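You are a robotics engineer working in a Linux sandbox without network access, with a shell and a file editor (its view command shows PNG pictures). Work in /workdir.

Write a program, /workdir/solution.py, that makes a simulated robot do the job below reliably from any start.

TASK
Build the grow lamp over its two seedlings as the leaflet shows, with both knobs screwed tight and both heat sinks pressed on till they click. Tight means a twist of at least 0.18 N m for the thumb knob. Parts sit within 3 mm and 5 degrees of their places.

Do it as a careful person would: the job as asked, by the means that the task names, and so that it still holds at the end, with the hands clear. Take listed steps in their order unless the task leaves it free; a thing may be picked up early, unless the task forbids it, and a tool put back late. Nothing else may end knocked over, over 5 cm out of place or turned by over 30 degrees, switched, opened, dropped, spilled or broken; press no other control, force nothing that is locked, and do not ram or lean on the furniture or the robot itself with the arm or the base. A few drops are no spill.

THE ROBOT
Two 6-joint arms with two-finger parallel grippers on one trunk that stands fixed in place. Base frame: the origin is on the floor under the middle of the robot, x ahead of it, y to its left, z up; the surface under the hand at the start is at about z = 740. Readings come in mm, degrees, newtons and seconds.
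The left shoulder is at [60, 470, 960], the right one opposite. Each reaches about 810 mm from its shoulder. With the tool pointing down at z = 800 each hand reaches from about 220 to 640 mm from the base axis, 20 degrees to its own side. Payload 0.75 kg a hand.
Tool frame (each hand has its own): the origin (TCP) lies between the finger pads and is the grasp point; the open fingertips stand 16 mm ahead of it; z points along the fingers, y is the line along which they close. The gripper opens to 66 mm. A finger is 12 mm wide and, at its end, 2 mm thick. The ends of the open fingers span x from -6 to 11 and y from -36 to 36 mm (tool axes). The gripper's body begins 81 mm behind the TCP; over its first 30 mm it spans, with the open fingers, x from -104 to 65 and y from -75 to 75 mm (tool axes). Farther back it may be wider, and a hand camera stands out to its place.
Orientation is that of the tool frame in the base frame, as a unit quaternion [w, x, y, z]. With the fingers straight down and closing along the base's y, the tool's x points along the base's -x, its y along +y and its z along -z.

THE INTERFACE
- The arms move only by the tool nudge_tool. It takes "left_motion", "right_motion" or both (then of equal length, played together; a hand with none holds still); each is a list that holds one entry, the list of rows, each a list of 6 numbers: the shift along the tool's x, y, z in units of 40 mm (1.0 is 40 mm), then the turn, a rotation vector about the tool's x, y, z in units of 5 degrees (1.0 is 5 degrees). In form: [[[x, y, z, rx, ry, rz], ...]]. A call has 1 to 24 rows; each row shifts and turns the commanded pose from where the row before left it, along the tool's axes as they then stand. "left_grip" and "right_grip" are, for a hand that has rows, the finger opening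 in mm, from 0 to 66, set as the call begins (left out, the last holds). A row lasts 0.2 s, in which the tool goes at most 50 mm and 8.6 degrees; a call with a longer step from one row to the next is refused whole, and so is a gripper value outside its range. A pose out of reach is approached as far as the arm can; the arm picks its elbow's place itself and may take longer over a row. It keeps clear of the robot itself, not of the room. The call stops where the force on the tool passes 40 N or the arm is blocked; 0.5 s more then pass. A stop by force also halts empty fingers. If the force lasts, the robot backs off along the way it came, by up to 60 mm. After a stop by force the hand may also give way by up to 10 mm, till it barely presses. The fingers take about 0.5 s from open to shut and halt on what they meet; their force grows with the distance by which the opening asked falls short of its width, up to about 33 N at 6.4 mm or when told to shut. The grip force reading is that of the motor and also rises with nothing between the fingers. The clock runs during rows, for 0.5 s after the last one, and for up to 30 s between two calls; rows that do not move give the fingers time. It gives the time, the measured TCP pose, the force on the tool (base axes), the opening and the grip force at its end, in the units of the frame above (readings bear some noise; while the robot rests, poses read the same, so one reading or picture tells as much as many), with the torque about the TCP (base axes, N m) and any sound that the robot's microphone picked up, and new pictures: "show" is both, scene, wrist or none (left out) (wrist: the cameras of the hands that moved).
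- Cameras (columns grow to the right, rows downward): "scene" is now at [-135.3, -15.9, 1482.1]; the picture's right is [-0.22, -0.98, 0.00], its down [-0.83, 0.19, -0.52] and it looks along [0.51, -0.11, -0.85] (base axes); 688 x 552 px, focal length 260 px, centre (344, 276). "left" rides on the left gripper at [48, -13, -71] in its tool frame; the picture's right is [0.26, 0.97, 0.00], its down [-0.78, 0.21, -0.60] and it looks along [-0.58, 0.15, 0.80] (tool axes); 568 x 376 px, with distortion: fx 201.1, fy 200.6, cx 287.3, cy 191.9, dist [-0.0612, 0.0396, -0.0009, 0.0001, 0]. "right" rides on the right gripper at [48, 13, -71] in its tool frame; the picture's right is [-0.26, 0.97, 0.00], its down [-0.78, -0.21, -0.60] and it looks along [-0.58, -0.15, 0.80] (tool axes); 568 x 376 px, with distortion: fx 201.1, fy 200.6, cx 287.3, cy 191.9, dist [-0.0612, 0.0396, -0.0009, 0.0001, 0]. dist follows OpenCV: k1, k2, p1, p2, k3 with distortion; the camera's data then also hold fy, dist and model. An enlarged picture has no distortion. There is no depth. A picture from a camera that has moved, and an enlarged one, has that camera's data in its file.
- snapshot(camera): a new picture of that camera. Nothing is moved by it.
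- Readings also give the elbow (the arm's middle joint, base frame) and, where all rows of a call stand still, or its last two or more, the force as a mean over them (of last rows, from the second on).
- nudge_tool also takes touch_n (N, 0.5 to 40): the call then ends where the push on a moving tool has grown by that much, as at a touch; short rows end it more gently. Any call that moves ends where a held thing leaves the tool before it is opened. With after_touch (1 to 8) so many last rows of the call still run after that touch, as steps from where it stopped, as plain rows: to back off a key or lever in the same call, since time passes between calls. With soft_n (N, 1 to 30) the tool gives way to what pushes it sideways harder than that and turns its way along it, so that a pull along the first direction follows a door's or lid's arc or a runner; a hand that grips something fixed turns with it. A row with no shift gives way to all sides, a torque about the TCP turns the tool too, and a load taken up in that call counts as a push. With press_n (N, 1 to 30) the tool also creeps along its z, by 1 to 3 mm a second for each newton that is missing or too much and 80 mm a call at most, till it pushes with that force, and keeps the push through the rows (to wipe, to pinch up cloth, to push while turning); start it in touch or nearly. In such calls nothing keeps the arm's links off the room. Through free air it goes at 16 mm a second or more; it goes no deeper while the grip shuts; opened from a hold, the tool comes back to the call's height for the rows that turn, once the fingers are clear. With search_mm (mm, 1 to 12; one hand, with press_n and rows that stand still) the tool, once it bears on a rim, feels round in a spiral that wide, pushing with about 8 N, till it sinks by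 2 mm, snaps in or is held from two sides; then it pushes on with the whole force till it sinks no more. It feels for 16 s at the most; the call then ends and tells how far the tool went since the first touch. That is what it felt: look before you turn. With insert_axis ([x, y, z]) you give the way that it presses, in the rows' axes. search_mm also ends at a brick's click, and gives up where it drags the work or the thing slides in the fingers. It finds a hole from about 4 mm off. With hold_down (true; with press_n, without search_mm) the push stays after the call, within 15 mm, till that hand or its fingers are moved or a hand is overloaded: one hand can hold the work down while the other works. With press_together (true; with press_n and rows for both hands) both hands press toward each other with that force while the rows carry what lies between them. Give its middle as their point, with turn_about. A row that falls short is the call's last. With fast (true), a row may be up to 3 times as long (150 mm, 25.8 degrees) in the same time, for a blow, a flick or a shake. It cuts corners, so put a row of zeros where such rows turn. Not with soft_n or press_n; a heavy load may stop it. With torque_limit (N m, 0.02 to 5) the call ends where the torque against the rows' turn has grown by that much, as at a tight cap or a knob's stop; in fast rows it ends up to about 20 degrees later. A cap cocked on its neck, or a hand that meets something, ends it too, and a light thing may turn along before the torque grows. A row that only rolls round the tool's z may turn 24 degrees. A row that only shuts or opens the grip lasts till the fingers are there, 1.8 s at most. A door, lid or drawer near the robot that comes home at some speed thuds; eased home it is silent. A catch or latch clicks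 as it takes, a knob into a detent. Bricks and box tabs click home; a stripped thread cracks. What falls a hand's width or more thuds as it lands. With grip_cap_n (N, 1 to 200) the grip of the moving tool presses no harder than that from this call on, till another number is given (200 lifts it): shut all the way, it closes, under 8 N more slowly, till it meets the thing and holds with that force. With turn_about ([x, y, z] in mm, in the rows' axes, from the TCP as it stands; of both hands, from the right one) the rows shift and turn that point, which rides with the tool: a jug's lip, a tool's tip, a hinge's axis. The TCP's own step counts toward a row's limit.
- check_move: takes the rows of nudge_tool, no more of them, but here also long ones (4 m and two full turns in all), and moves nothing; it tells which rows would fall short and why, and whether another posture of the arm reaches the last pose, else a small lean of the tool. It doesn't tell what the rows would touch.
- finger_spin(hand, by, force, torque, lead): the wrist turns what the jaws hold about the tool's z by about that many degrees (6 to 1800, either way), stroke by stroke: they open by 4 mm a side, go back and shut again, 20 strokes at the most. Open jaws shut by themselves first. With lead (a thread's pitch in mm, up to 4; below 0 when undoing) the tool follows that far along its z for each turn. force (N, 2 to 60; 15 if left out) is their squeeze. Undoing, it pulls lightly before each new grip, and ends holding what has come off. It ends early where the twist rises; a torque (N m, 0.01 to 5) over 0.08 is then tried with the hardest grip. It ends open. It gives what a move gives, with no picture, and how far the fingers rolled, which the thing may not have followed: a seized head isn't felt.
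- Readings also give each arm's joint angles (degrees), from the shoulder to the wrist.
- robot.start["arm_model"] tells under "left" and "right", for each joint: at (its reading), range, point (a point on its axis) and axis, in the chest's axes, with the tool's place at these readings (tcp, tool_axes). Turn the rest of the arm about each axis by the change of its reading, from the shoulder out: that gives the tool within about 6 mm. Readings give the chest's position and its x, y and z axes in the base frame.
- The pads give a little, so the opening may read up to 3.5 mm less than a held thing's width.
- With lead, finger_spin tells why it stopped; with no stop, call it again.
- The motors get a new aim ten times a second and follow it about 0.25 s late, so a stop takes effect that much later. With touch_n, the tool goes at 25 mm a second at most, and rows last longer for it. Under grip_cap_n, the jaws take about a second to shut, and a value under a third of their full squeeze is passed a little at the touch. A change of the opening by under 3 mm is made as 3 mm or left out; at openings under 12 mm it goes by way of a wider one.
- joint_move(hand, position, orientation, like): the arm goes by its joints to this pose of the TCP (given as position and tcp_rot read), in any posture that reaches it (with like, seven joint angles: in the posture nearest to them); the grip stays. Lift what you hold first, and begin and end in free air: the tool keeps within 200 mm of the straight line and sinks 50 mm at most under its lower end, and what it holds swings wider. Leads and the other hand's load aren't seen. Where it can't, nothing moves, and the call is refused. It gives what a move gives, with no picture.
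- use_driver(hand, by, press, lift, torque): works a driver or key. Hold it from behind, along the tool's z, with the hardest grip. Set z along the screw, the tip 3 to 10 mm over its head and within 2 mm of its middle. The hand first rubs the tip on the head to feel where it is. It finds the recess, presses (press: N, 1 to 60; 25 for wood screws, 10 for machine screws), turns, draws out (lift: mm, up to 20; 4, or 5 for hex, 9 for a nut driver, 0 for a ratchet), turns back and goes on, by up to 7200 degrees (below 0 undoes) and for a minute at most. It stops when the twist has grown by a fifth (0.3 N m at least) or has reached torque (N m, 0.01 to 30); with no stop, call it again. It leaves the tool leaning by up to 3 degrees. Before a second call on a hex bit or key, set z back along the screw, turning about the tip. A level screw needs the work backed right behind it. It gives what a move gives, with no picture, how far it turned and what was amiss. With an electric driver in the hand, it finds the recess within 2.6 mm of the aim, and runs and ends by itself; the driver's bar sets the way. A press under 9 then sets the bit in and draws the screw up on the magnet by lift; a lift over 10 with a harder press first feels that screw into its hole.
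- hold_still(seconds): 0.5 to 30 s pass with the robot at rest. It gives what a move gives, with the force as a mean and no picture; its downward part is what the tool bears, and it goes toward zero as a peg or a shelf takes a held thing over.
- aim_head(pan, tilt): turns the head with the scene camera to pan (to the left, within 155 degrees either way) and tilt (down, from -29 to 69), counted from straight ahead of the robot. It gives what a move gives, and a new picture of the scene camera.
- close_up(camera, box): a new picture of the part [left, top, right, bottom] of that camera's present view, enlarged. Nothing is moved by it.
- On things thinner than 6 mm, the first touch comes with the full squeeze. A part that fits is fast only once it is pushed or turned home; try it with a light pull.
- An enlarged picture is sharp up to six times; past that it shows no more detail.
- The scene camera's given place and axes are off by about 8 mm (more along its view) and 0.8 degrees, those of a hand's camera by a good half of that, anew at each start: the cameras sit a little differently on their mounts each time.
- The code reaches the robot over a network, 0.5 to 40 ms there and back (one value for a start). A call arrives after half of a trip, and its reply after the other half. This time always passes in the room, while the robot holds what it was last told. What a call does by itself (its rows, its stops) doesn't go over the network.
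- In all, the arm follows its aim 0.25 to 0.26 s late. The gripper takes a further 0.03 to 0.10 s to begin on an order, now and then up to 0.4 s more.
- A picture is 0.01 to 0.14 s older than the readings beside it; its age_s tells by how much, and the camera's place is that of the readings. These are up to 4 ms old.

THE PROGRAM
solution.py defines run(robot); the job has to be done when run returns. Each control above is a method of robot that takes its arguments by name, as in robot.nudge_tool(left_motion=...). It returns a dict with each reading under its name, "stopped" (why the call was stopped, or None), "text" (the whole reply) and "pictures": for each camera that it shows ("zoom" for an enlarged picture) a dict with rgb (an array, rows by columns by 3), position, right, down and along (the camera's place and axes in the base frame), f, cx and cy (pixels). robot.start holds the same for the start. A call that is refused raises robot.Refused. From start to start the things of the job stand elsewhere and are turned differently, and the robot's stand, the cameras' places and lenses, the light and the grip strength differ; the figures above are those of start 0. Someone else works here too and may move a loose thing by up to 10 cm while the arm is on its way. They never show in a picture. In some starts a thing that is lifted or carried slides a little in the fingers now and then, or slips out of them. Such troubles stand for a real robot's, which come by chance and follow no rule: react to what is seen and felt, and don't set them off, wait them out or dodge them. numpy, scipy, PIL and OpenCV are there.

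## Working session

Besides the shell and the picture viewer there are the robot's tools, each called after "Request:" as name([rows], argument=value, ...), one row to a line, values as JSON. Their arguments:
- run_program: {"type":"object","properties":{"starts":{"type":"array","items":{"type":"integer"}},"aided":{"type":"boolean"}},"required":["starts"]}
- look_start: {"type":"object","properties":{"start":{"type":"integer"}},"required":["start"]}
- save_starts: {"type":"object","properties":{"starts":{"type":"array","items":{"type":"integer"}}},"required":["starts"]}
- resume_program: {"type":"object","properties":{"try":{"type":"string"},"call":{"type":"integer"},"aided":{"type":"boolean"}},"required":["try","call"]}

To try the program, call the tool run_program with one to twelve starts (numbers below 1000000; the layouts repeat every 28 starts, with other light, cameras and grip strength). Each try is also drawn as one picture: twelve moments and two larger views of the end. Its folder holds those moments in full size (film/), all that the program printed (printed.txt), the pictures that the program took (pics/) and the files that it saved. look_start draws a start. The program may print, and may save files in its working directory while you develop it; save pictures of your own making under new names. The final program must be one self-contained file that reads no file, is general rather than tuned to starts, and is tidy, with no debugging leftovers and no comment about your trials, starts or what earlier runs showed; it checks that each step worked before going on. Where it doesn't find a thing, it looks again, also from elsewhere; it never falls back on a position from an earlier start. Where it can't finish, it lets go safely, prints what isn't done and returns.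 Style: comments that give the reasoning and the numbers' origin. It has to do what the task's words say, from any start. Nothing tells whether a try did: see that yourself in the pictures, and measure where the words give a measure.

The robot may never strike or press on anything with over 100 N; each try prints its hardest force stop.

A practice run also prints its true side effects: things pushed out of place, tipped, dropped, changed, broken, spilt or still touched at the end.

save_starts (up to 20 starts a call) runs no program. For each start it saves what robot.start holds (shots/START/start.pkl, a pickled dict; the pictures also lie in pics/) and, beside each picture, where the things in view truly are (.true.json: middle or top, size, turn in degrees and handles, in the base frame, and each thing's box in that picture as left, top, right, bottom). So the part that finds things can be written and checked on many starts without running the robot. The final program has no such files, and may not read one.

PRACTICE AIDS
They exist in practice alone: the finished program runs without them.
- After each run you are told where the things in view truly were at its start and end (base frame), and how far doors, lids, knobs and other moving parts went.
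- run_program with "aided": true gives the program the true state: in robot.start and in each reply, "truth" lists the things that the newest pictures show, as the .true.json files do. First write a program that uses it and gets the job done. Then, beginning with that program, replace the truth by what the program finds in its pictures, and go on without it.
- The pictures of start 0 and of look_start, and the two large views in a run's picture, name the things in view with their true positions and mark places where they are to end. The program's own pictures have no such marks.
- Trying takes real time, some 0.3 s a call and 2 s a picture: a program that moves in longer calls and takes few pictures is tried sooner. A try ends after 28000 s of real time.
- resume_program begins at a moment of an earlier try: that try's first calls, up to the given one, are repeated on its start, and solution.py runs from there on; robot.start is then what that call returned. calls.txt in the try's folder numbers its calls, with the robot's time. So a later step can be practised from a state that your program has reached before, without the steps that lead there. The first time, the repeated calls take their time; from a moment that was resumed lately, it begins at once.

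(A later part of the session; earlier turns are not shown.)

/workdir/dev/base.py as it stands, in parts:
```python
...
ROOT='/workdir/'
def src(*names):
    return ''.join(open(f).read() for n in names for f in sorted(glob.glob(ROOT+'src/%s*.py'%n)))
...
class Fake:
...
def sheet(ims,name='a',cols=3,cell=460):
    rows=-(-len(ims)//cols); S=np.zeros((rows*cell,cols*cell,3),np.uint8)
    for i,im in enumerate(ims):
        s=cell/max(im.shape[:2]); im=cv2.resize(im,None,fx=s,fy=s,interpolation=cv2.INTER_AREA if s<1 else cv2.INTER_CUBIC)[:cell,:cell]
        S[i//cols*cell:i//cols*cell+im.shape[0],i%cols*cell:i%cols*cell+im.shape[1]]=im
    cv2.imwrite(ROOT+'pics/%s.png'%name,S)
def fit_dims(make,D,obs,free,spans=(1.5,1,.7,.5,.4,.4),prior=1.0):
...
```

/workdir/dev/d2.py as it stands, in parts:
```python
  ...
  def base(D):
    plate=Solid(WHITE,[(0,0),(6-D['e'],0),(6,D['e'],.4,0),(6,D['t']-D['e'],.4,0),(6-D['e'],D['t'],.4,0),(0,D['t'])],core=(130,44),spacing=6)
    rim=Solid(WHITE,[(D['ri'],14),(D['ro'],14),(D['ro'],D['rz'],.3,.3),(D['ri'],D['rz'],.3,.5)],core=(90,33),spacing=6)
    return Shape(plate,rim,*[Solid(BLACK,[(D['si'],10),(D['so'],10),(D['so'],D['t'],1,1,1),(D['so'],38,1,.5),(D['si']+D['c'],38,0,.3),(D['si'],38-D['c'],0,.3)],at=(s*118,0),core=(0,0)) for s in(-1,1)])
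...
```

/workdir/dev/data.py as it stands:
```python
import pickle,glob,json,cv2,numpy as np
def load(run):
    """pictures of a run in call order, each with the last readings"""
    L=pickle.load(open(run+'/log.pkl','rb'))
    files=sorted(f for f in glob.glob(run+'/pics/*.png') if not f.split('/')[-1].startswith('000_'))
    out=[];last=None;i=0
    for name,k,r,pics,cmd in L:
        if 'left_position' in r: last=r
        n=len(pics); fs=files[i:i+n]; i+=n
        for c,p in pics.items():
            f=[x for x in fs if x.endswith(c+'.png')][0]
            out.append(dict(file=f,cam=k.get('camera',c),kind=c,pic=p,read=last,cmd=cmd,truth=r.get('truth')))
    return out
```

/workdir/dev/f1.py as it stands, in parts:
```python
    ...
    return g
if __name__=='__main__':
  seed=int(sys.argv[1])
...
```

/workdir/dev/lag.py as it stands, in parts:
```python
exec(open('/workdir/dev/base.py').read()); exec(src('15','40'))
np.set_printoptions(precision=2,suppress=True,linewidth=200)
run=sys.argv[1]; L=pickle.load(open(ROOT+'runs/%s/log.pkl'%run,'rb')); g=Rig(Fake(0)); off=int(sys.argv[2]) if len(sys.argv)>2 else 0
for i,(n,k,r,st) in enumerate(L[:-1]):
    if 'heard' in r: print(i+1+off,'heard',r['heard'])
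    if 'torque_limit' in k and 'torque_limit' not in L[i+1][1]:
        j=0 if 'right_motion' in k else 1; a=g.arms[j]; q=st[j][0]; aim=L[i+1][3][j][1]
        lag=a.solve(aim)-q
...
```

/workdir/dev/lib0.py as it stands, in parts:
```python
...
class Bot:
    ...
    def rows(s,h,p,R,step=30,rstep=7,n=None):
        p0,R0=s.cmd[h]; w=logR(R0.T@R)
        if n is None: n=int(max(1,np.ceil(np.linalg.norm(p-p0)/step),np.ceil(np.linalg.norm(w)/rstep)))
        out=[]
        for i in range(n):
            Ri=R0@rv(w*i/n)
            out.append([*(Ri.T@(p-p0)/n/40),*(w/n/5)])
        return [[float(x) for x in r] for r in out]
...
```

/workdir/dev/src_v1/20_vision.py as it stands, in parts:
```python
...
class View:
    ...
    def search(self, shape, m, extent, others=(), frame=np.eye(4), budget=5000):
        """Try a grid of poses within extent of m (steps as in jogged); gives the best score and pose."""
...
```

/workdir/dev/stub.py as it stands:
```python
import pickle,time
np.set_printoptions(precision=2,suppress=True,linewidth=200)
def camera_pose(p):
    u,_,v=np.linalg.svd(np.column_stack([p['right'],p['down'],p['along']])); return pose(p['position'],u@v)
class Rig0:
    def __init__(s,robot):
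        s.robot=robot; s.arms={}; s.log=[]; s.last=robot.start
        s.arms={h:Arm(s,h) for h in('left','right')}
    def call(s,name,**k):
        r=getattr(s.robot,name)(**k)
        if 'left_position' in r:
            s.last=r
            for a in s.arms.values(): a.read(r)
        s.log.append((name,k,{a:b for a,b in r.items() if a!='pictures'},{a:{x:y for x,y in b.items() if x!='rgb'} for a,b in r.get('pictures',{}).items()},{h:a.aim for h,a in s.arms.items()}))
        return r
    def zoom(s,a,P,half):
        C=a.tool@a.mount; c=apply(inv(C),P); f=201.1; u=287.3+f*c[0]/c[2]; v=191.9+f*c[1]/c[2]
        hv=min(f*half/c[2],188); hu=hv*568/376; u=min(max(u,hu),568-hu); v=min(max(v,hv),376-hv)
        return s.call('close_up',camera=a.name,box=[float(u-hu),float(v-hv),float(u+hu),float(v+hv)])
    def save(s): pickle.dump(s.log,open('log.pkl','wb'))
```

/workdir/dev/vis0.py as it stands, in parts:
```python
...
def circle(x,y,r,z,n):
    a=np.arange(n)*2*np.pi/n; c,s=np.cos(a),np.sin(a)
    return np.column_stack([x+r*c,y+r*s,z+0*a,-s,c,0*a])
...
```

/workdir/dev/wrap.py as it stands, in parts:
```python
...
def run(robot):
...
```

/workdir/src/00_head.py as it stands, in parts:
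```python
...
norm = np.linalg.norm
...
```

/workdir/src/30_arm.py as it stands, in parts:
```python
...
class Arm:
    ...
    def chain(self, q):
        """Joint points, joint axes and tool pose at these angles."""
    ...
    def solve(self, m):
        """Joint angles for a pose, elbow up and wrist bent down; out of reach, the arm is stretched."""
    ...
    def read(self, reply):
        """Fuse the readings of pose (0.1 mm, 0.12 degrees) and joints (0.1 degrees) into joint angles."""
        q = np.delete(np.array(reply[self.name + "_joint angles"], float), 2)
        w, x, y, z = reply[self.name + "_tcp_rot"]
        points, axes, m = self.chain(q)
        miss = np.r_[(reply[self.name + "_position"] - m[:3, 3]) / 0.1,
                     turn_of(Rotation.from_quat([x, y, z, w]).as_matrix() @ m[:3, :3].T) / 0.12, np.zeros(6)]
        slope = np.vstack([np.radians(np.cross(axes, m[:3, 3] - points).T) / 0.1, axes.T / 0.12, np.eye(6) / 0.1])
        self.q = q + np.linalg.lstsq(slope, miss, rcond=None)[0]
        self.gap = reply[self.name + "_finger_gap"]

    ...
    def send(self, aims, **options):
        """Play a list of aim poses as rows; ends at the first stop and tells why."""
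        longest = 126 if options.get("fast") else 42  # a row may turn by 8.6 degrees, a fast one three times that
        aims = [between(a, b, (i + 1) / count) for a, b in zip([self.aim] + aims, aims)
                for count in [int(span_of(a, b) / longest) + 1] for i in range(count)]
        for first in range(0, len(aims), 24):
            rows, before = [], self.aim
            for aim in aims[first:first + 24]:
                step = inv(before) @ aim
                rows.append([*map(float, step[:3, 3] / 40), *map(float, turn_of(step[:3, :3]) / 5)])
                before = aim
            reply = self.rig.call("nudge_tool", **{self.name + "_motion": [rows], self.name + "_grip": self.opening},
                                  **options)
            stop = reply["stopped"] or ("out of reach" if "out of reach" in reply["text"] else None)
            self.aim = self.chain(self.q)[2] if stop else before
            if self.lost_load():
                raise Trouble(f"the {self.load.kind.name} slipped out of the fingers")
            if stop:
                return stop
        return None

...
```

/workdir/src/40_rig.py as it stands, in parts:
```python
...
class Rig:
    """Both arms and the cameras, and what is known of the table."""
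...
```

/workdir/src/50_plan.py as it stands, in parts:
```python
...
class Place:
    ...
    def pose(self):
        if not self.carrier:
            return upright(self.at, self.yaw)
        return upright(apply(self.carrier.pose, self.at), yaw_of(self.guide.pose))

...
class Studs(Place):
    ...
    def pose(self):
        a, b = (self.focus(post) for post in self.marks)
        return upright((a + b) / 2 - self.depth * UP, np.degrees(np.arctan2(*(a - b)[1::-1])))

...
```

View /workdir/pics/a.png

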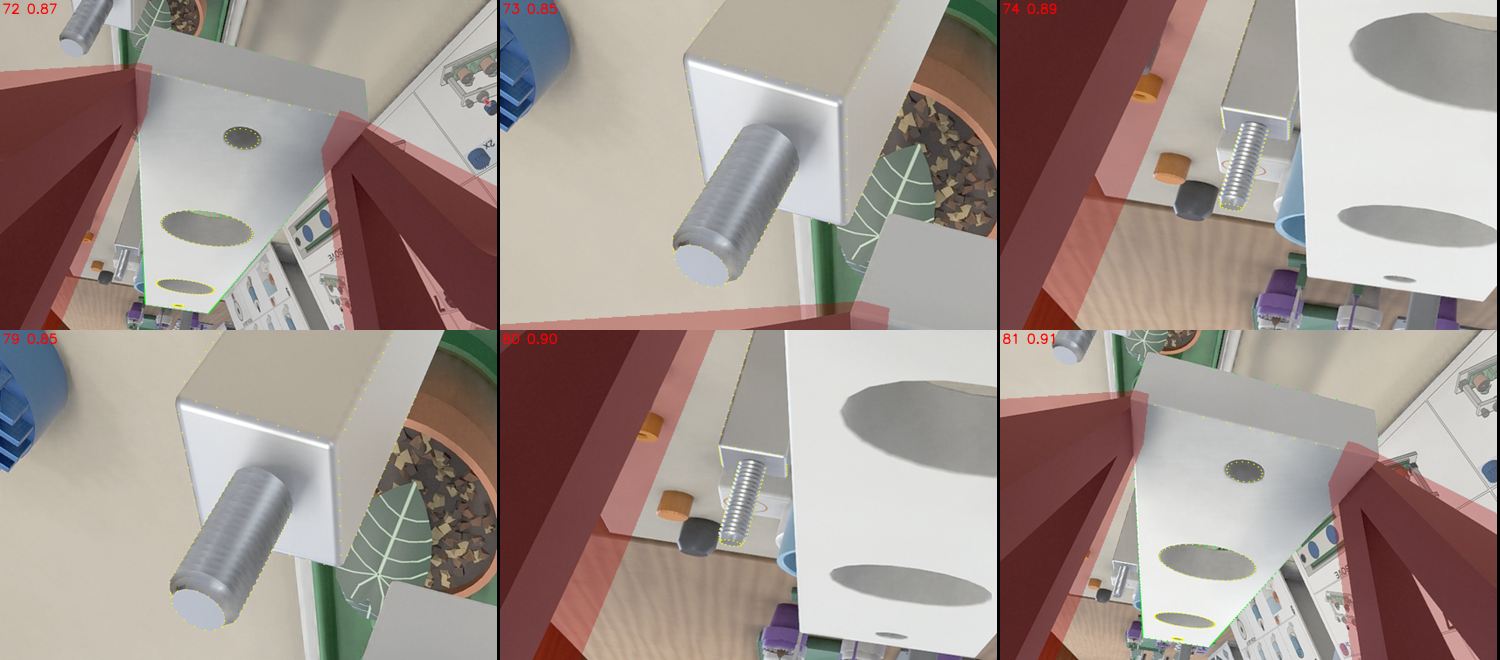

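```bash
cd /workdir && python3 - <<'EOF'
import re,glob,numpy as np
np.set_printoptions(precision=2,suppress=True,linewidth=200)
for f in sorted(glob.glob('runs/019*/out.txt')):
    L=open(f).read().split('\n'); kind=''
    for i,l in enumerate(L):
        m=re.search(r'pick (.) ([a-z ]+)\[.*\((\S+)\)',l)
        if m: kind=m.group(2)+' '+m.group(3)
        m=re.search(r'lower (.) place',l)
        if m:
            out=[]
            for l2 in L[i+1:i+7]:
                k=re.search(r'(line|settle \d|stir).*?err \[([^\]]*)\]',l2)
                if not k or k.group(1)=='stir': break
                out.append('%s %s'%(k.group(1)[0]+k.group(1)[-1],np.array(k.group(2).split(),float).round(1)))
            print(f[9:15],m.group(1),'%-24s'%kind,*out)
EOF
```

```text
start0 R saucer 270,0,0           le [-1.6  0.  -0.2] s3 [-0.1 -0.3 -1.3] le [-0.3 -0.2  0.4] le [0.  0.6 2.2]
start0 L pot 300,5,0              le [-0.1  1.6 -2.7] s4 [-2.6  2.4 -1.7] le [ 0.4 -1.2  1.2] le [1.8 0.1 0.4]
start0 R pot 60,0,0               le [0.6 0.6 2.7] s2 [ 0.  -0.   0.3] le [-0.6 -0.4  1.1] le [-1.  -0.3  1.3]
start0 L post 270,0,0             le [-1.   1.7 -4.7] s2 [0.1 0.  1. ] le [-0.8  0.8  2.8] le [-1.3  1.1 -0.3] le [-0.7  0.8  1.2]
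start0 R post 0,0,0               le [-2.1 -0.4 -2. ] s4 [-0.2 -0.6 -0.6] le [1.1 1.4 1.1] le [1.2 1.6 1. ] le [1.4 1.8 2.1]
start0 R bar 0,15,90              le [-1.   0.4  2.8] s4 [-1.4 -0.6 -0.9] le [1.  0.5 1.2] le [1.  1.3 1.6] le [0.7 1.9 2.6]
start0 L knob 240,0,0             le [-0.5 -1.2 -0.8] s4 [-1.   0.5  0.4] le [-1.1  0.4  3.2]
start0 R knob 30,0,0              le [-1.   0.5 -0.2] s2 [-0.3  0.  -0.2] le [ 1.1 -0.4  2.2]
start0 R shade 0,20,0             le [0.6 0.  1. ] s2 [-0.1 -0.  -1.3] le [ 0.7 -0.1  2.1] le [-0.2  0.3  1. ] le [0.2 0.4 1.3]
start0 R shade 15,0,0             le [ 0.4 -0.8 -0.4] s4 [ 0.5  0.7 -0.6] le [2.9 1.7 4.1]
start0 R shade 15,0,0             le [-0.2  0.3 -0.2] s1 [-0.3  0.2  1.7] le [-0.2 -0.2  1.1] le [-0.  -0.1  2.2] le [ 0.3 -0.2  0.9]
start0 L light module 315,15,0    le [ 0.4  0.3 -1.1] s4 [-0.3  1.4  0.2] le [-0.7 -0.1  1. ] le [0.  1.  2.5]
start0 R light module 30,0,0      le [-0.4 -1.1 -2. ] s4 [0.4 1.6 3. ] le [0.6 0.6 0. ] le [1.  0.6 2.3]
start0 R heat sink 150,20,0       le [-0.5  0.4 -0.8] s4 [ 1.2  0.4 -0.4] le [-0.5  0.2  0.4] le [0.4 0.6 3. ]
start0 R heat sink 105,25,0       le [-1.7  0.1 -0.8] s3 [ 0.2  0.1 -0.7] le [ 0.2 -0.4  0.1] le [ 2.2 -0.   2.9]
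start2 R saucer 270,0,0           le [ 0.8 -0.   1. ] s2 [ 0.5 -0.  -0.7] le [ 0.6 -0.4  0.9] le [ 0.2 -0.1  2.2]
start2 L pot 300,0,0              le [-0.8 -0.6  1.4] s4 [ 0.6  1.9 -1.5] le [-1.3  0.6 -0.2] le [-1.7  0.2  0.2]
start2 L pot 0,25,0               le [ 0.8 -0.6  0.8] s4 [-0.5  0.3 -0.9] le [0.2 1.3 0. ] le [0.7 0.2 0.3]
start2 L post 180,0,0             le [0.7 0.1 1.7] s4 [-0.4 -0.1 -0.4] le [ 0.  -0.8  3.4] le [ 1.1 -0.7  3.8] le [ 1.3 -0.8  3.7]
start2 R post 0,0,0               le [-0.4 -0.5 -0.6] s4 [-0.7  0.5 -0.7] le [-0.1  0.7  1.8] le [-0.3  0.8 -0.2] le [0.3 0.6 1.3]
start2 L bar 180,20,115           le [0.2 0.2 2.6] s4 [-0.2  0.2 -0.8] le [ 1.2 -1.6  5.8]
start2 L bar 180,20,115           le [ 0.3 -0.   0.2] s4 [0.2 0.1 1.7] le [ 0.7 -2.4  6.4]
start2 L bar 180,20,115           le [1.3 0.8 1.5] s2 [ 0.  -0.1  1. ] le [ 0.  -2.1  6.3]
start2 L bar 180,20,115           le [-1.   0.3 -0.5] s4 [ 0.2  0.3 -1.2] le [ 0.5 -2.1  6.2]
start2 L bar 180,20,115           le [0.2 0.4 0.8] s4 [-0.6 -0.1 -1.4] le [ 1.9 -2.9  6.4]
start3 L saucer 270,0,0           le [-0.7 -0.1 -1.3] s4 [1.  0.7 0.6] le [ 0.6 -1.6  4.8]
start3 L pot 345,0,0              le [ 0.2 -0.2 -1.4] s0 [ 0.2 -0.2  1.6] le [-0.3 -0.2  0.4] le [ 0.5 -1.2  1.5]
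start3 L pot 240,0,0              le [1.5 0.2 0.4] s1 [0.2 0.1 0.6] le [-1.3  0.9 -2.2] le [-0.  -1.1  1.3]
start3 L post 270,0,0             le [ 1.   0.6 -0.3] s2 [ 0.5  0.1 -0. ] le [-1.2 -0.1 -0.7] le [-0.9  0.4 -0.6] le [-0.6  0.4  1.4]
start3 L post 270,15,0            le [ 0.8  1.2 -1.6] s2 [-0.5  0.1 -1.1] le [-0.7  0.1  1.4] le [-1.8  1.4 -0.5] le [-1.5  1.6  1. ]
start5 R saucer 270,0,0           le [-0.5 -0.1 -0.2] s1 [-0.1  0.2  1. ] le [1.6 1.4 3.6] le [1.4 1.2 4.8]
start5 R pot 60,0,0               le [ 0.6  1.4 -0.5] s4 [-1.1 -1.4 -0.6] le [-1.7  0.1 -1.4] le [-1.4 -0.2  0.7]
start5 R pot 75,35,0              le [0.  1.1 0.9] s4 [1.6 0.7 1.1] le [-0.   0.2  1.5] le [-0.3 -0.1  1.3]
start5 L post 180,5,0             le [-1.5  1.5 -3.6] s1 [-0.3  0.3 -0.5] le [ 0.5 -0.3  4. ]
start5 R post 270,0,0             le [-0.4 -0.6 -0.4] s4 [ 1.4  0.  -1. ] le [-0.2 -0.4 -0.6] le [-0.4 -0.4 -0.6] le [ 0.1 -0.2  1.9]
```

```bash
cd /workdir && cat > dev/sid.py <<'EOF'
exec(open('/workdir/dev/base.py').read()); exec(src('15','40'))
np.set_printoptions(precision=2,suppress=True,linewidth=220)
def calls(run):
    """per nudge: arm, aim joint rows, q before, q after, times, options"""
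    L=pickle.load(open(ROOT+'runs/%s/log.pkl'%run,'rb')); n0=int(run.split('start')[1]); g=Rig(Fake(n0 if n0<40 else 0)); out=[]; t=0
    for i,(n,k,r,st) in enumerate(L):
        t0=t; t=r.get('time',t)
        if n!='nudge_tool' or i==0: continue
        j=0 if 'right_motion' in k else 1; a=g.arms[j]; aim=st[j][1]; rows=[a.solve(aim)]
        for row in k[a.name+'_motion'][0]:
            aim=aim@pose(40*np.array(row[:3]),5*np.array(row[3:])); rows.append(a.solve(aim))
        out.append(dict(i=i+1,arm=a,j=j,rows=np.array(rows),q0=L[i-1][3][j][0],q=st[j][0],t0=t0,t=t,stop=r['stopped'],gap=r[a.name+'_finger_gap'],F=r[a.name+'_force'],k={x:y for x,y in k.items() if 'motion' not in x},raw=np.delete(r[a.name+'_joint angles'],2)))
    return out
def plot(series,name='a',W=500,H=330,cols=3):
    S=np.full((-(-len(series)//cols)*H,cols*W,3),255,np.uint8)
    for n,(title,x,y,c) in enumerate(series):
        im=S[n//cols*H:n//cols*H+H,n%cols*W:n%cols*W+W]; x,y=np.array(x),np.array(y)
        x0,x1=x.min(),x.max(); y0,y1=np.percentile(y,[1,99]); y0,y1=y0-.1*(y1-y0),y1+.1*(y1-y0)
        for a,b,k in zip(x,y,c): cv2.circle(im,(int(10+(a-x0)/(x1-x0)*(W-20)),int(H-10-(b-y0)/(y1-y0)*(H-30))),2,[(200,0,0),(0,0,220),(0,150,0),(0,160,220),(150,0,150),(90,90,90)][k],-1)
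        cv2.putText(im,'%s x %.2f..%.2f y %.2f..%.2f'%(title,x0,x1,y0,y1),(5,14),0,.45,(0,0,0)); cv2.rectangle(im,(0,0),(W-1,H-1),(0,0,0))
    cv2.imwrite(ROOT+'pics/%s.png'%name,S)
if __name__=='__main__':
    C=[c for c in calls(sys.argv[1]) if not c['stop'] and 'torque_limit' not in c['k']]; ser=[]
    for jn in range(6):
        X=[];Y=[];K=[]
        for c in C:
            d=np.diff(c['rows'][:,jn])
            if len(d)<3 or abs(d[-1])>.7: continue
            last=d[-3:]
            if (np.abs(np.sign(last).sum())==3) and abs(c['q'][jn]-c['q0'][jn])>.3 and abs(last.sum())>.3:
                p=c['arm'].chain(c['q']); r=norm((p[0][3]-c['arm'].shoulder)[:2])
                X.append(r if jn<3 else c['q'][jn]); Y.append(c['rows'][-1,jn]-c['q'][jn]); K.append(int(last[-1]>0)+2*c['j'])
        ser.append(('J%d'%(jn+1),X,Y,K))
    plot(ser)
EOF
python3 dev/sid.py 019_start0
```

```text
(no output)
```

View /workdir/pics/a.png

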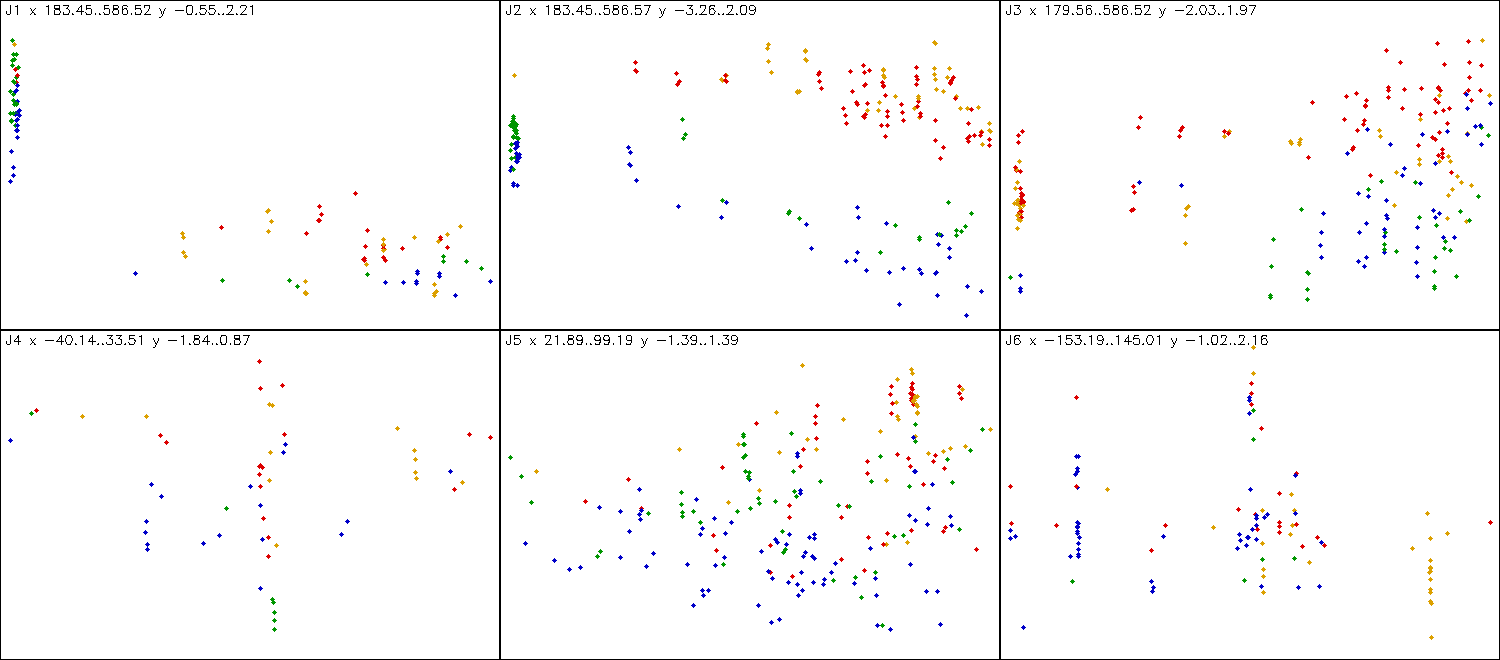

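```bash
cd /workdir && cat > dev/sid2.py <<'EOF'
exec(open('/workdir/dev/sid.py').read().split("if __name__")[0])
C=calls(sys.argv[1]); a,b=map(int,sys.argv[2:4])
f=lambda v:' '.join('%5.2f'%x for x in v)
for c in C:
    if a<=c['i']<=b:
        print(c['i'],'n%2d'%(len(c['rows'])-1),'%.1fs'%(c['t']-c['t0']),'daim',f(c['rows'][-1]-c['rows'][0]),'| last',f((c['rows'][-1]-c['rows'][-2])[:3]),'| dq',f(c['q']-c['q0']),'| lag',f(c['rows'][-1]-c['q']))
EOF
grep -n "lower L place" runs/019_start0/out.txt | head -2; python3 dev/sid2.py 019_start0 83 94; grep "lower R place" runs/019_start5/out.txt;  python3 dev/sid2.py 019_start5 82 92;  python3 dev/sid2.py 019_start5 108 118; cat dev/x_probe.py | head -30; ls runs/009*
```

```text
92:  82   139     lower L place[446  10 759] [446.8  11.7 810. ]
180: 166   263     lower L place[449  78 755] [449.7  75.2 876.3]
83 n 7 2.5s daim -4.80  3.62 -3.20  0.51 -0.67 -5.56 | last  0.00  0.10  0.26 | dq -4.79  3.24 -2.41  0.70 -1.16 -5.46 | lag -0.05  0.24  0.90 -0.07 -0.67 -0.28
84 n 2 0.9s daim  0.09  0.14  0.07 -0.82 -0.48 -0.04 | last  0.02  0.05  0.06 | dq -0.02  0.13  0.50 -0.61 -0.73 -0.36 | lag  0.06  0.25  0.47 -0.27 -0.43  0.04
85 n 1 0.8s daim -0.01 -0.51  0.34  0.63 -0.35  0.49 | last -0.01 -0.51  0.34 | dq -0.00  0.04  0.09  0.32 -0.14  0.20 | lag  0.05 -0.31  0.72  0.03 -0.63  0.32
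86 n 1 0.7s daim  0.01 -0.27 -0.00 -0.52 -0.26 -0.07 | last  0.01 -0.27 -0.00 | dq  0.02  0.00 -0.01 -0.43  0.00 -0.03 | lag  0.04 -0.58  0.73 -0.05 -0.90  0.28
87 n 1 0.9s daim  0.03 -0.18 -0.07  0.66 -0.23  0.12 | last  0.03 -0.18 -0.07 | dq -0.03 -0.01  0.37  0.38 -0.95  0.31 | lag  0.10 -0.75  0.29  0.22 -0.18  0.10
88 n 1 0.7s daim -0.03 -1.79  0.34 -0.07  0.72 -0.52 | last -0.03 -1.79  0.34 | dq -0.00  0.01 -0.17  0.07  1.23 -0.28 | lag  0.07 -2.55  0.80  0.08 -0.69 -0.14
89 n 3 1.1s daim  0.18  3.23  0.42 -0.48 -1.82  0.43 | last  0.01  0.18  0.07 | dq  0.07  0.57  0.08 -0.13 -1.60  0.01 | lag  0.18  0.10  1.14 -0.27 -0.91  0.29
90 n 3 1.2s daim -0.13  0.37  0.42  0.00 -0.79 -0.01 | last -0.03  0.12  0.17 | dq -0.05  0.36  0.60 -0.33 -0.98  0.02 | lag  0.10  0.11  0.96  0.06 -0.72  0.25
91 n 1 0.7s daim -0.03 -0.56 -0.14 -0.17 -0.15 -0.12 | last -0.03 -0.56 -0.14 | dq -0.04  0.01  0.05  0.01 -0.08 -0.02 | lag  0.11 -0.45  0.77 -0.13 -0.79  0.15
92 n 2 1.1s daim  0.00  0.00  0.00  0.00  0.00  0.00 | last  0.00  0.00  0.00 | dq -0.02  0.01  0.33 -0.01 -0.56 -0.03 | lag  0.13 -0.46  0.44 -0.12 -0.24  0.18
93 n 8 2.1s daim -0.05 -4.35 -7.06 -0.05  8.81  0.11 | last  0.00 -0.02 -0.38 | dq -0.05 -2.67 -7.04 -0.07  8.97  0.05 | lag  0.12 -2.14  0.43 -0.09 -0.40  0.23
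  56   102     lower R place[434 -81 754] [433.7 -80.6 784. ]
  82   145     lower R place[436 -28 757] [438.9 -25.7 812.7]
 108   178     lower R place[ 434 -131  758] [ 437.9 -133.7  810.6]
 178   283     lower R place[ 430 -197  756] [ 431.2 -197.7  878.1]
83 n 8 2.4s daim  5.09  2.04  1.90 -0.56 -3.43  5.00 | last -0.00  0.11  0.25 | dq  4.89  1.87  2.29 -0.51 -3.56  4.72 | lag  0.05 -0.21  1.74  0.32 -1.28  0.07
84 n 2 1.0s daim -0.30  0.45 -0.23  0.62 -0.45  0.03 | last -0.08  0.19 -0.05 | dq -0.10  0.25  0.60  0.45 -1.27  0.05 | lag -0.15 -0.01  0.91  0.49 -0.46  0.05
85 n 2 1.4s daim  0.04  0.31  0.56 -0.50 -0.08 -0.35 | last -0.00  0.14  0.00 | dq -0.02  0.43  0.42 -0.48  0.20 -0.47 | lag -0.09 -0.13  1.06  0.47 -0.73  0.17
86 n 2 1.1s daim  0.01 -0.49 -0.64  0.79  0.25  0.53 | last  0.00  0.00 -0.23 | dq  0.05  0.05 -0.70  0.56  0.42  0.62 | lag -0.12 -0.68  1.12  0.70 -0.90  0.09
87 n 1 0.7s daim  0.06 -0.25 -0.28 -0.65  0.45 -0.45 | last  0.06 -0.25 -0.28 | dq -0.02  0.03 -0.10 -0.28  0.30 -0.19 | lag -0.04 -0.96  0.94  0.33 -0.75 -0.17
88 n 2 0.9s daim  0.18 -0.16  0.19  0.08 -0.39  0.07 | last  0.04  0.00  0.00 | dq  0.08 -0.01  0.01 -0.09 -0.11 -0.02 | lag  0.07 -1.10  1.13  0.51 -1.03 -0.08
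89 n 3 1.2s daim -0.22  1.48  1.30  0.35 -1.49  0.15 | last -0.05  0.15  0.19 | dq -0.02  0.73  0.48  0.37 -1.32 -0.03 | lag -0.13 -0.35  1.94  0.49 -1.20  0.11
90 n 2 1.0s daim -0.04  0.40  0.37 -0.44 -0.78  0.13 | last -0.03  0.08  0.25 | dq -0.02  0.06  0.64 -0.04 -0.81  0.22 | lag -0.15 -0.01  1.68  0.09 -1.17  0.01
91 n 1 0.7s daim  0.03 -0.62 -0.07  0.32  0.31  0.10 | last  0.03 -0.62 -0.07 | dq  0.02 -0.00 -0.00 -0.05  0.13  0.01 | lag -0.14 -0.63  1.61  0.46 -0.98  0.10
92 n 2 1.1s daim  0.00  0.00 -0.00  0.00  0.00 -0.00 | last  0.00  0.00 -0.00 | dq  0.00  0.01  0.14  0.13 -0.04  0.21 | lag -0.14 -0.63  1.47  0.34 -0.95 -0.11
109 n 8 2.5s daim -0.13 13.32 -23.31 -0.84  9.93  5.44 | last -0.00  0.19  0.80 | dq -0.09 13.27 -23.23 -0.71  9.58  5.53 | lag -0.22  0.53  0.59  0.20 -0.32 -0.30
110 n 2 0.9s daim -0.04  0.58 -0.65  0.56  0.35 -0.26 | last -0.02  0.25 -0.04 | dq -0.02  0.67 -0.28  0.32  0.13 -0.12 | lag -0.24  0.44  0.22  0.43 -0.10 -0.44
111 n 2 0.9s daim -0.11  0.35  0.12 -0.05  0.02 -0.41 | last -0.05  0.13  0.00 | dq -0.06  0.65 -0.19  0.03  0.25 -0.17 | lag -0.30  0.14  0.53  0.35 -0.33 -0.68
112 n 1 0.7s daim  0.07 -2.52 -0.09 -0.48 -0.30 -0.06 | last  0.07 -2.52 -0.09 | dq -0.02 -0.01 -0.22 -0.15 -0.34 -0.33 | lag -0.22 -2.37  0.66  0.02 -0.29 -0.41
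113 n 1 0.7s daim  0.01  0.51 -0.16  0.09  0.74  0.43 | last  0.01  0.51 -0.16 | dq -0.04 -0.16  0.04 -0.05  0.66  0.41 | lag -0.17 -1.70  0.46  0.15 -0.20 -0.39
114 n 1 0.9s daim  0.21  1.90  0.08  0.01 -0.76 -0.45 | last  0.21  1.90  0.08 | dq  0.08 -0.02 -0.09 -0.05 -0.59 -0.10 | lag -0.03  0.22  0.62  0.21 -0.37 -0.75
115 n 4 1.3s daim -0.04  0.62  1.20  0.32 -1.24 -0.67 | last  0.00  0.14  0.18 | dq  0.06  0.85  0.16 -0.03 -0.49 -0.64 | lag -0.13 -0.02  1.66  0.56 -1.12 -0.77
116 n 3 1.1s daim -0.22  0.60  0.05  0.01 -0.55 -0.34 | last -0.03  0.11  0.21 | dq -0.22  0.47  0.52  0.45 -0.79 -0.57 | lag -0.13  0.11  1.19  0.13 -0.87 -0.55
117 n 1 0.7s daim -0.11 -0.41 -0.37  0.24  0.55 -0.11 | last -0.11 -0.41 -0.37 | dq -0.02  0.00  0.02  0.06  0.01 -0.01 | lag -0.22 -0.30  0.80  0.31 -0.33 -0.65
118 n 2 1.1s daim -0.00  0.00  0.00  0.00  0.00 -0.00 | last -0.00  0.00  0.00 | dq -0.01 -0.01  0.07  0.02 -0.04 -0.20 | lag -0.21 -0.29  0.73  0.29 -0.29 -0.45
def begin(g):
    for a in g.arms: g.park(a)
    r=g.call('aim_head',pan=0,tilt=48); wide=r['pictures']['scene']; out=[wide]
    v=View(wide,camera_pose(wide)); size=v.size
    for x,y in itertools.product((370,660),(-390,-60,270)):
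        c=v.pixels(np.array([x,y,TABLE+20.])); half=size/2/4.2
        out.append(g.call('close_up',camera='scene',box=[*map(float,c-half),*map(float,c+half)])['pictures']['zoom'])
    c=v.pixels(np.array([500,-50,TABLE+20.])); half=size/2/1.7
    out.append(g.call('close_up',camera='scene',box=[*map(float,c-half),*map(float,c+half)])['pictures']['zoom'])
    pickle.dump(dict(pics=[{**p,'rgb':cv2.imencode('.png',p['rgb'])[1]} for p in out],truth=r['truth'],q=[a.q for a in g.arms]),open('survey.pkl','wb'))
    raise StopIteration
runs/009_start1:
calls.txt
film
film.png
id.pkl
pics
printed.txt
solution.py

runs/009_start2:
calls.txt
film
film.png
id.pkl
pics
printed.txt
solution.py
```

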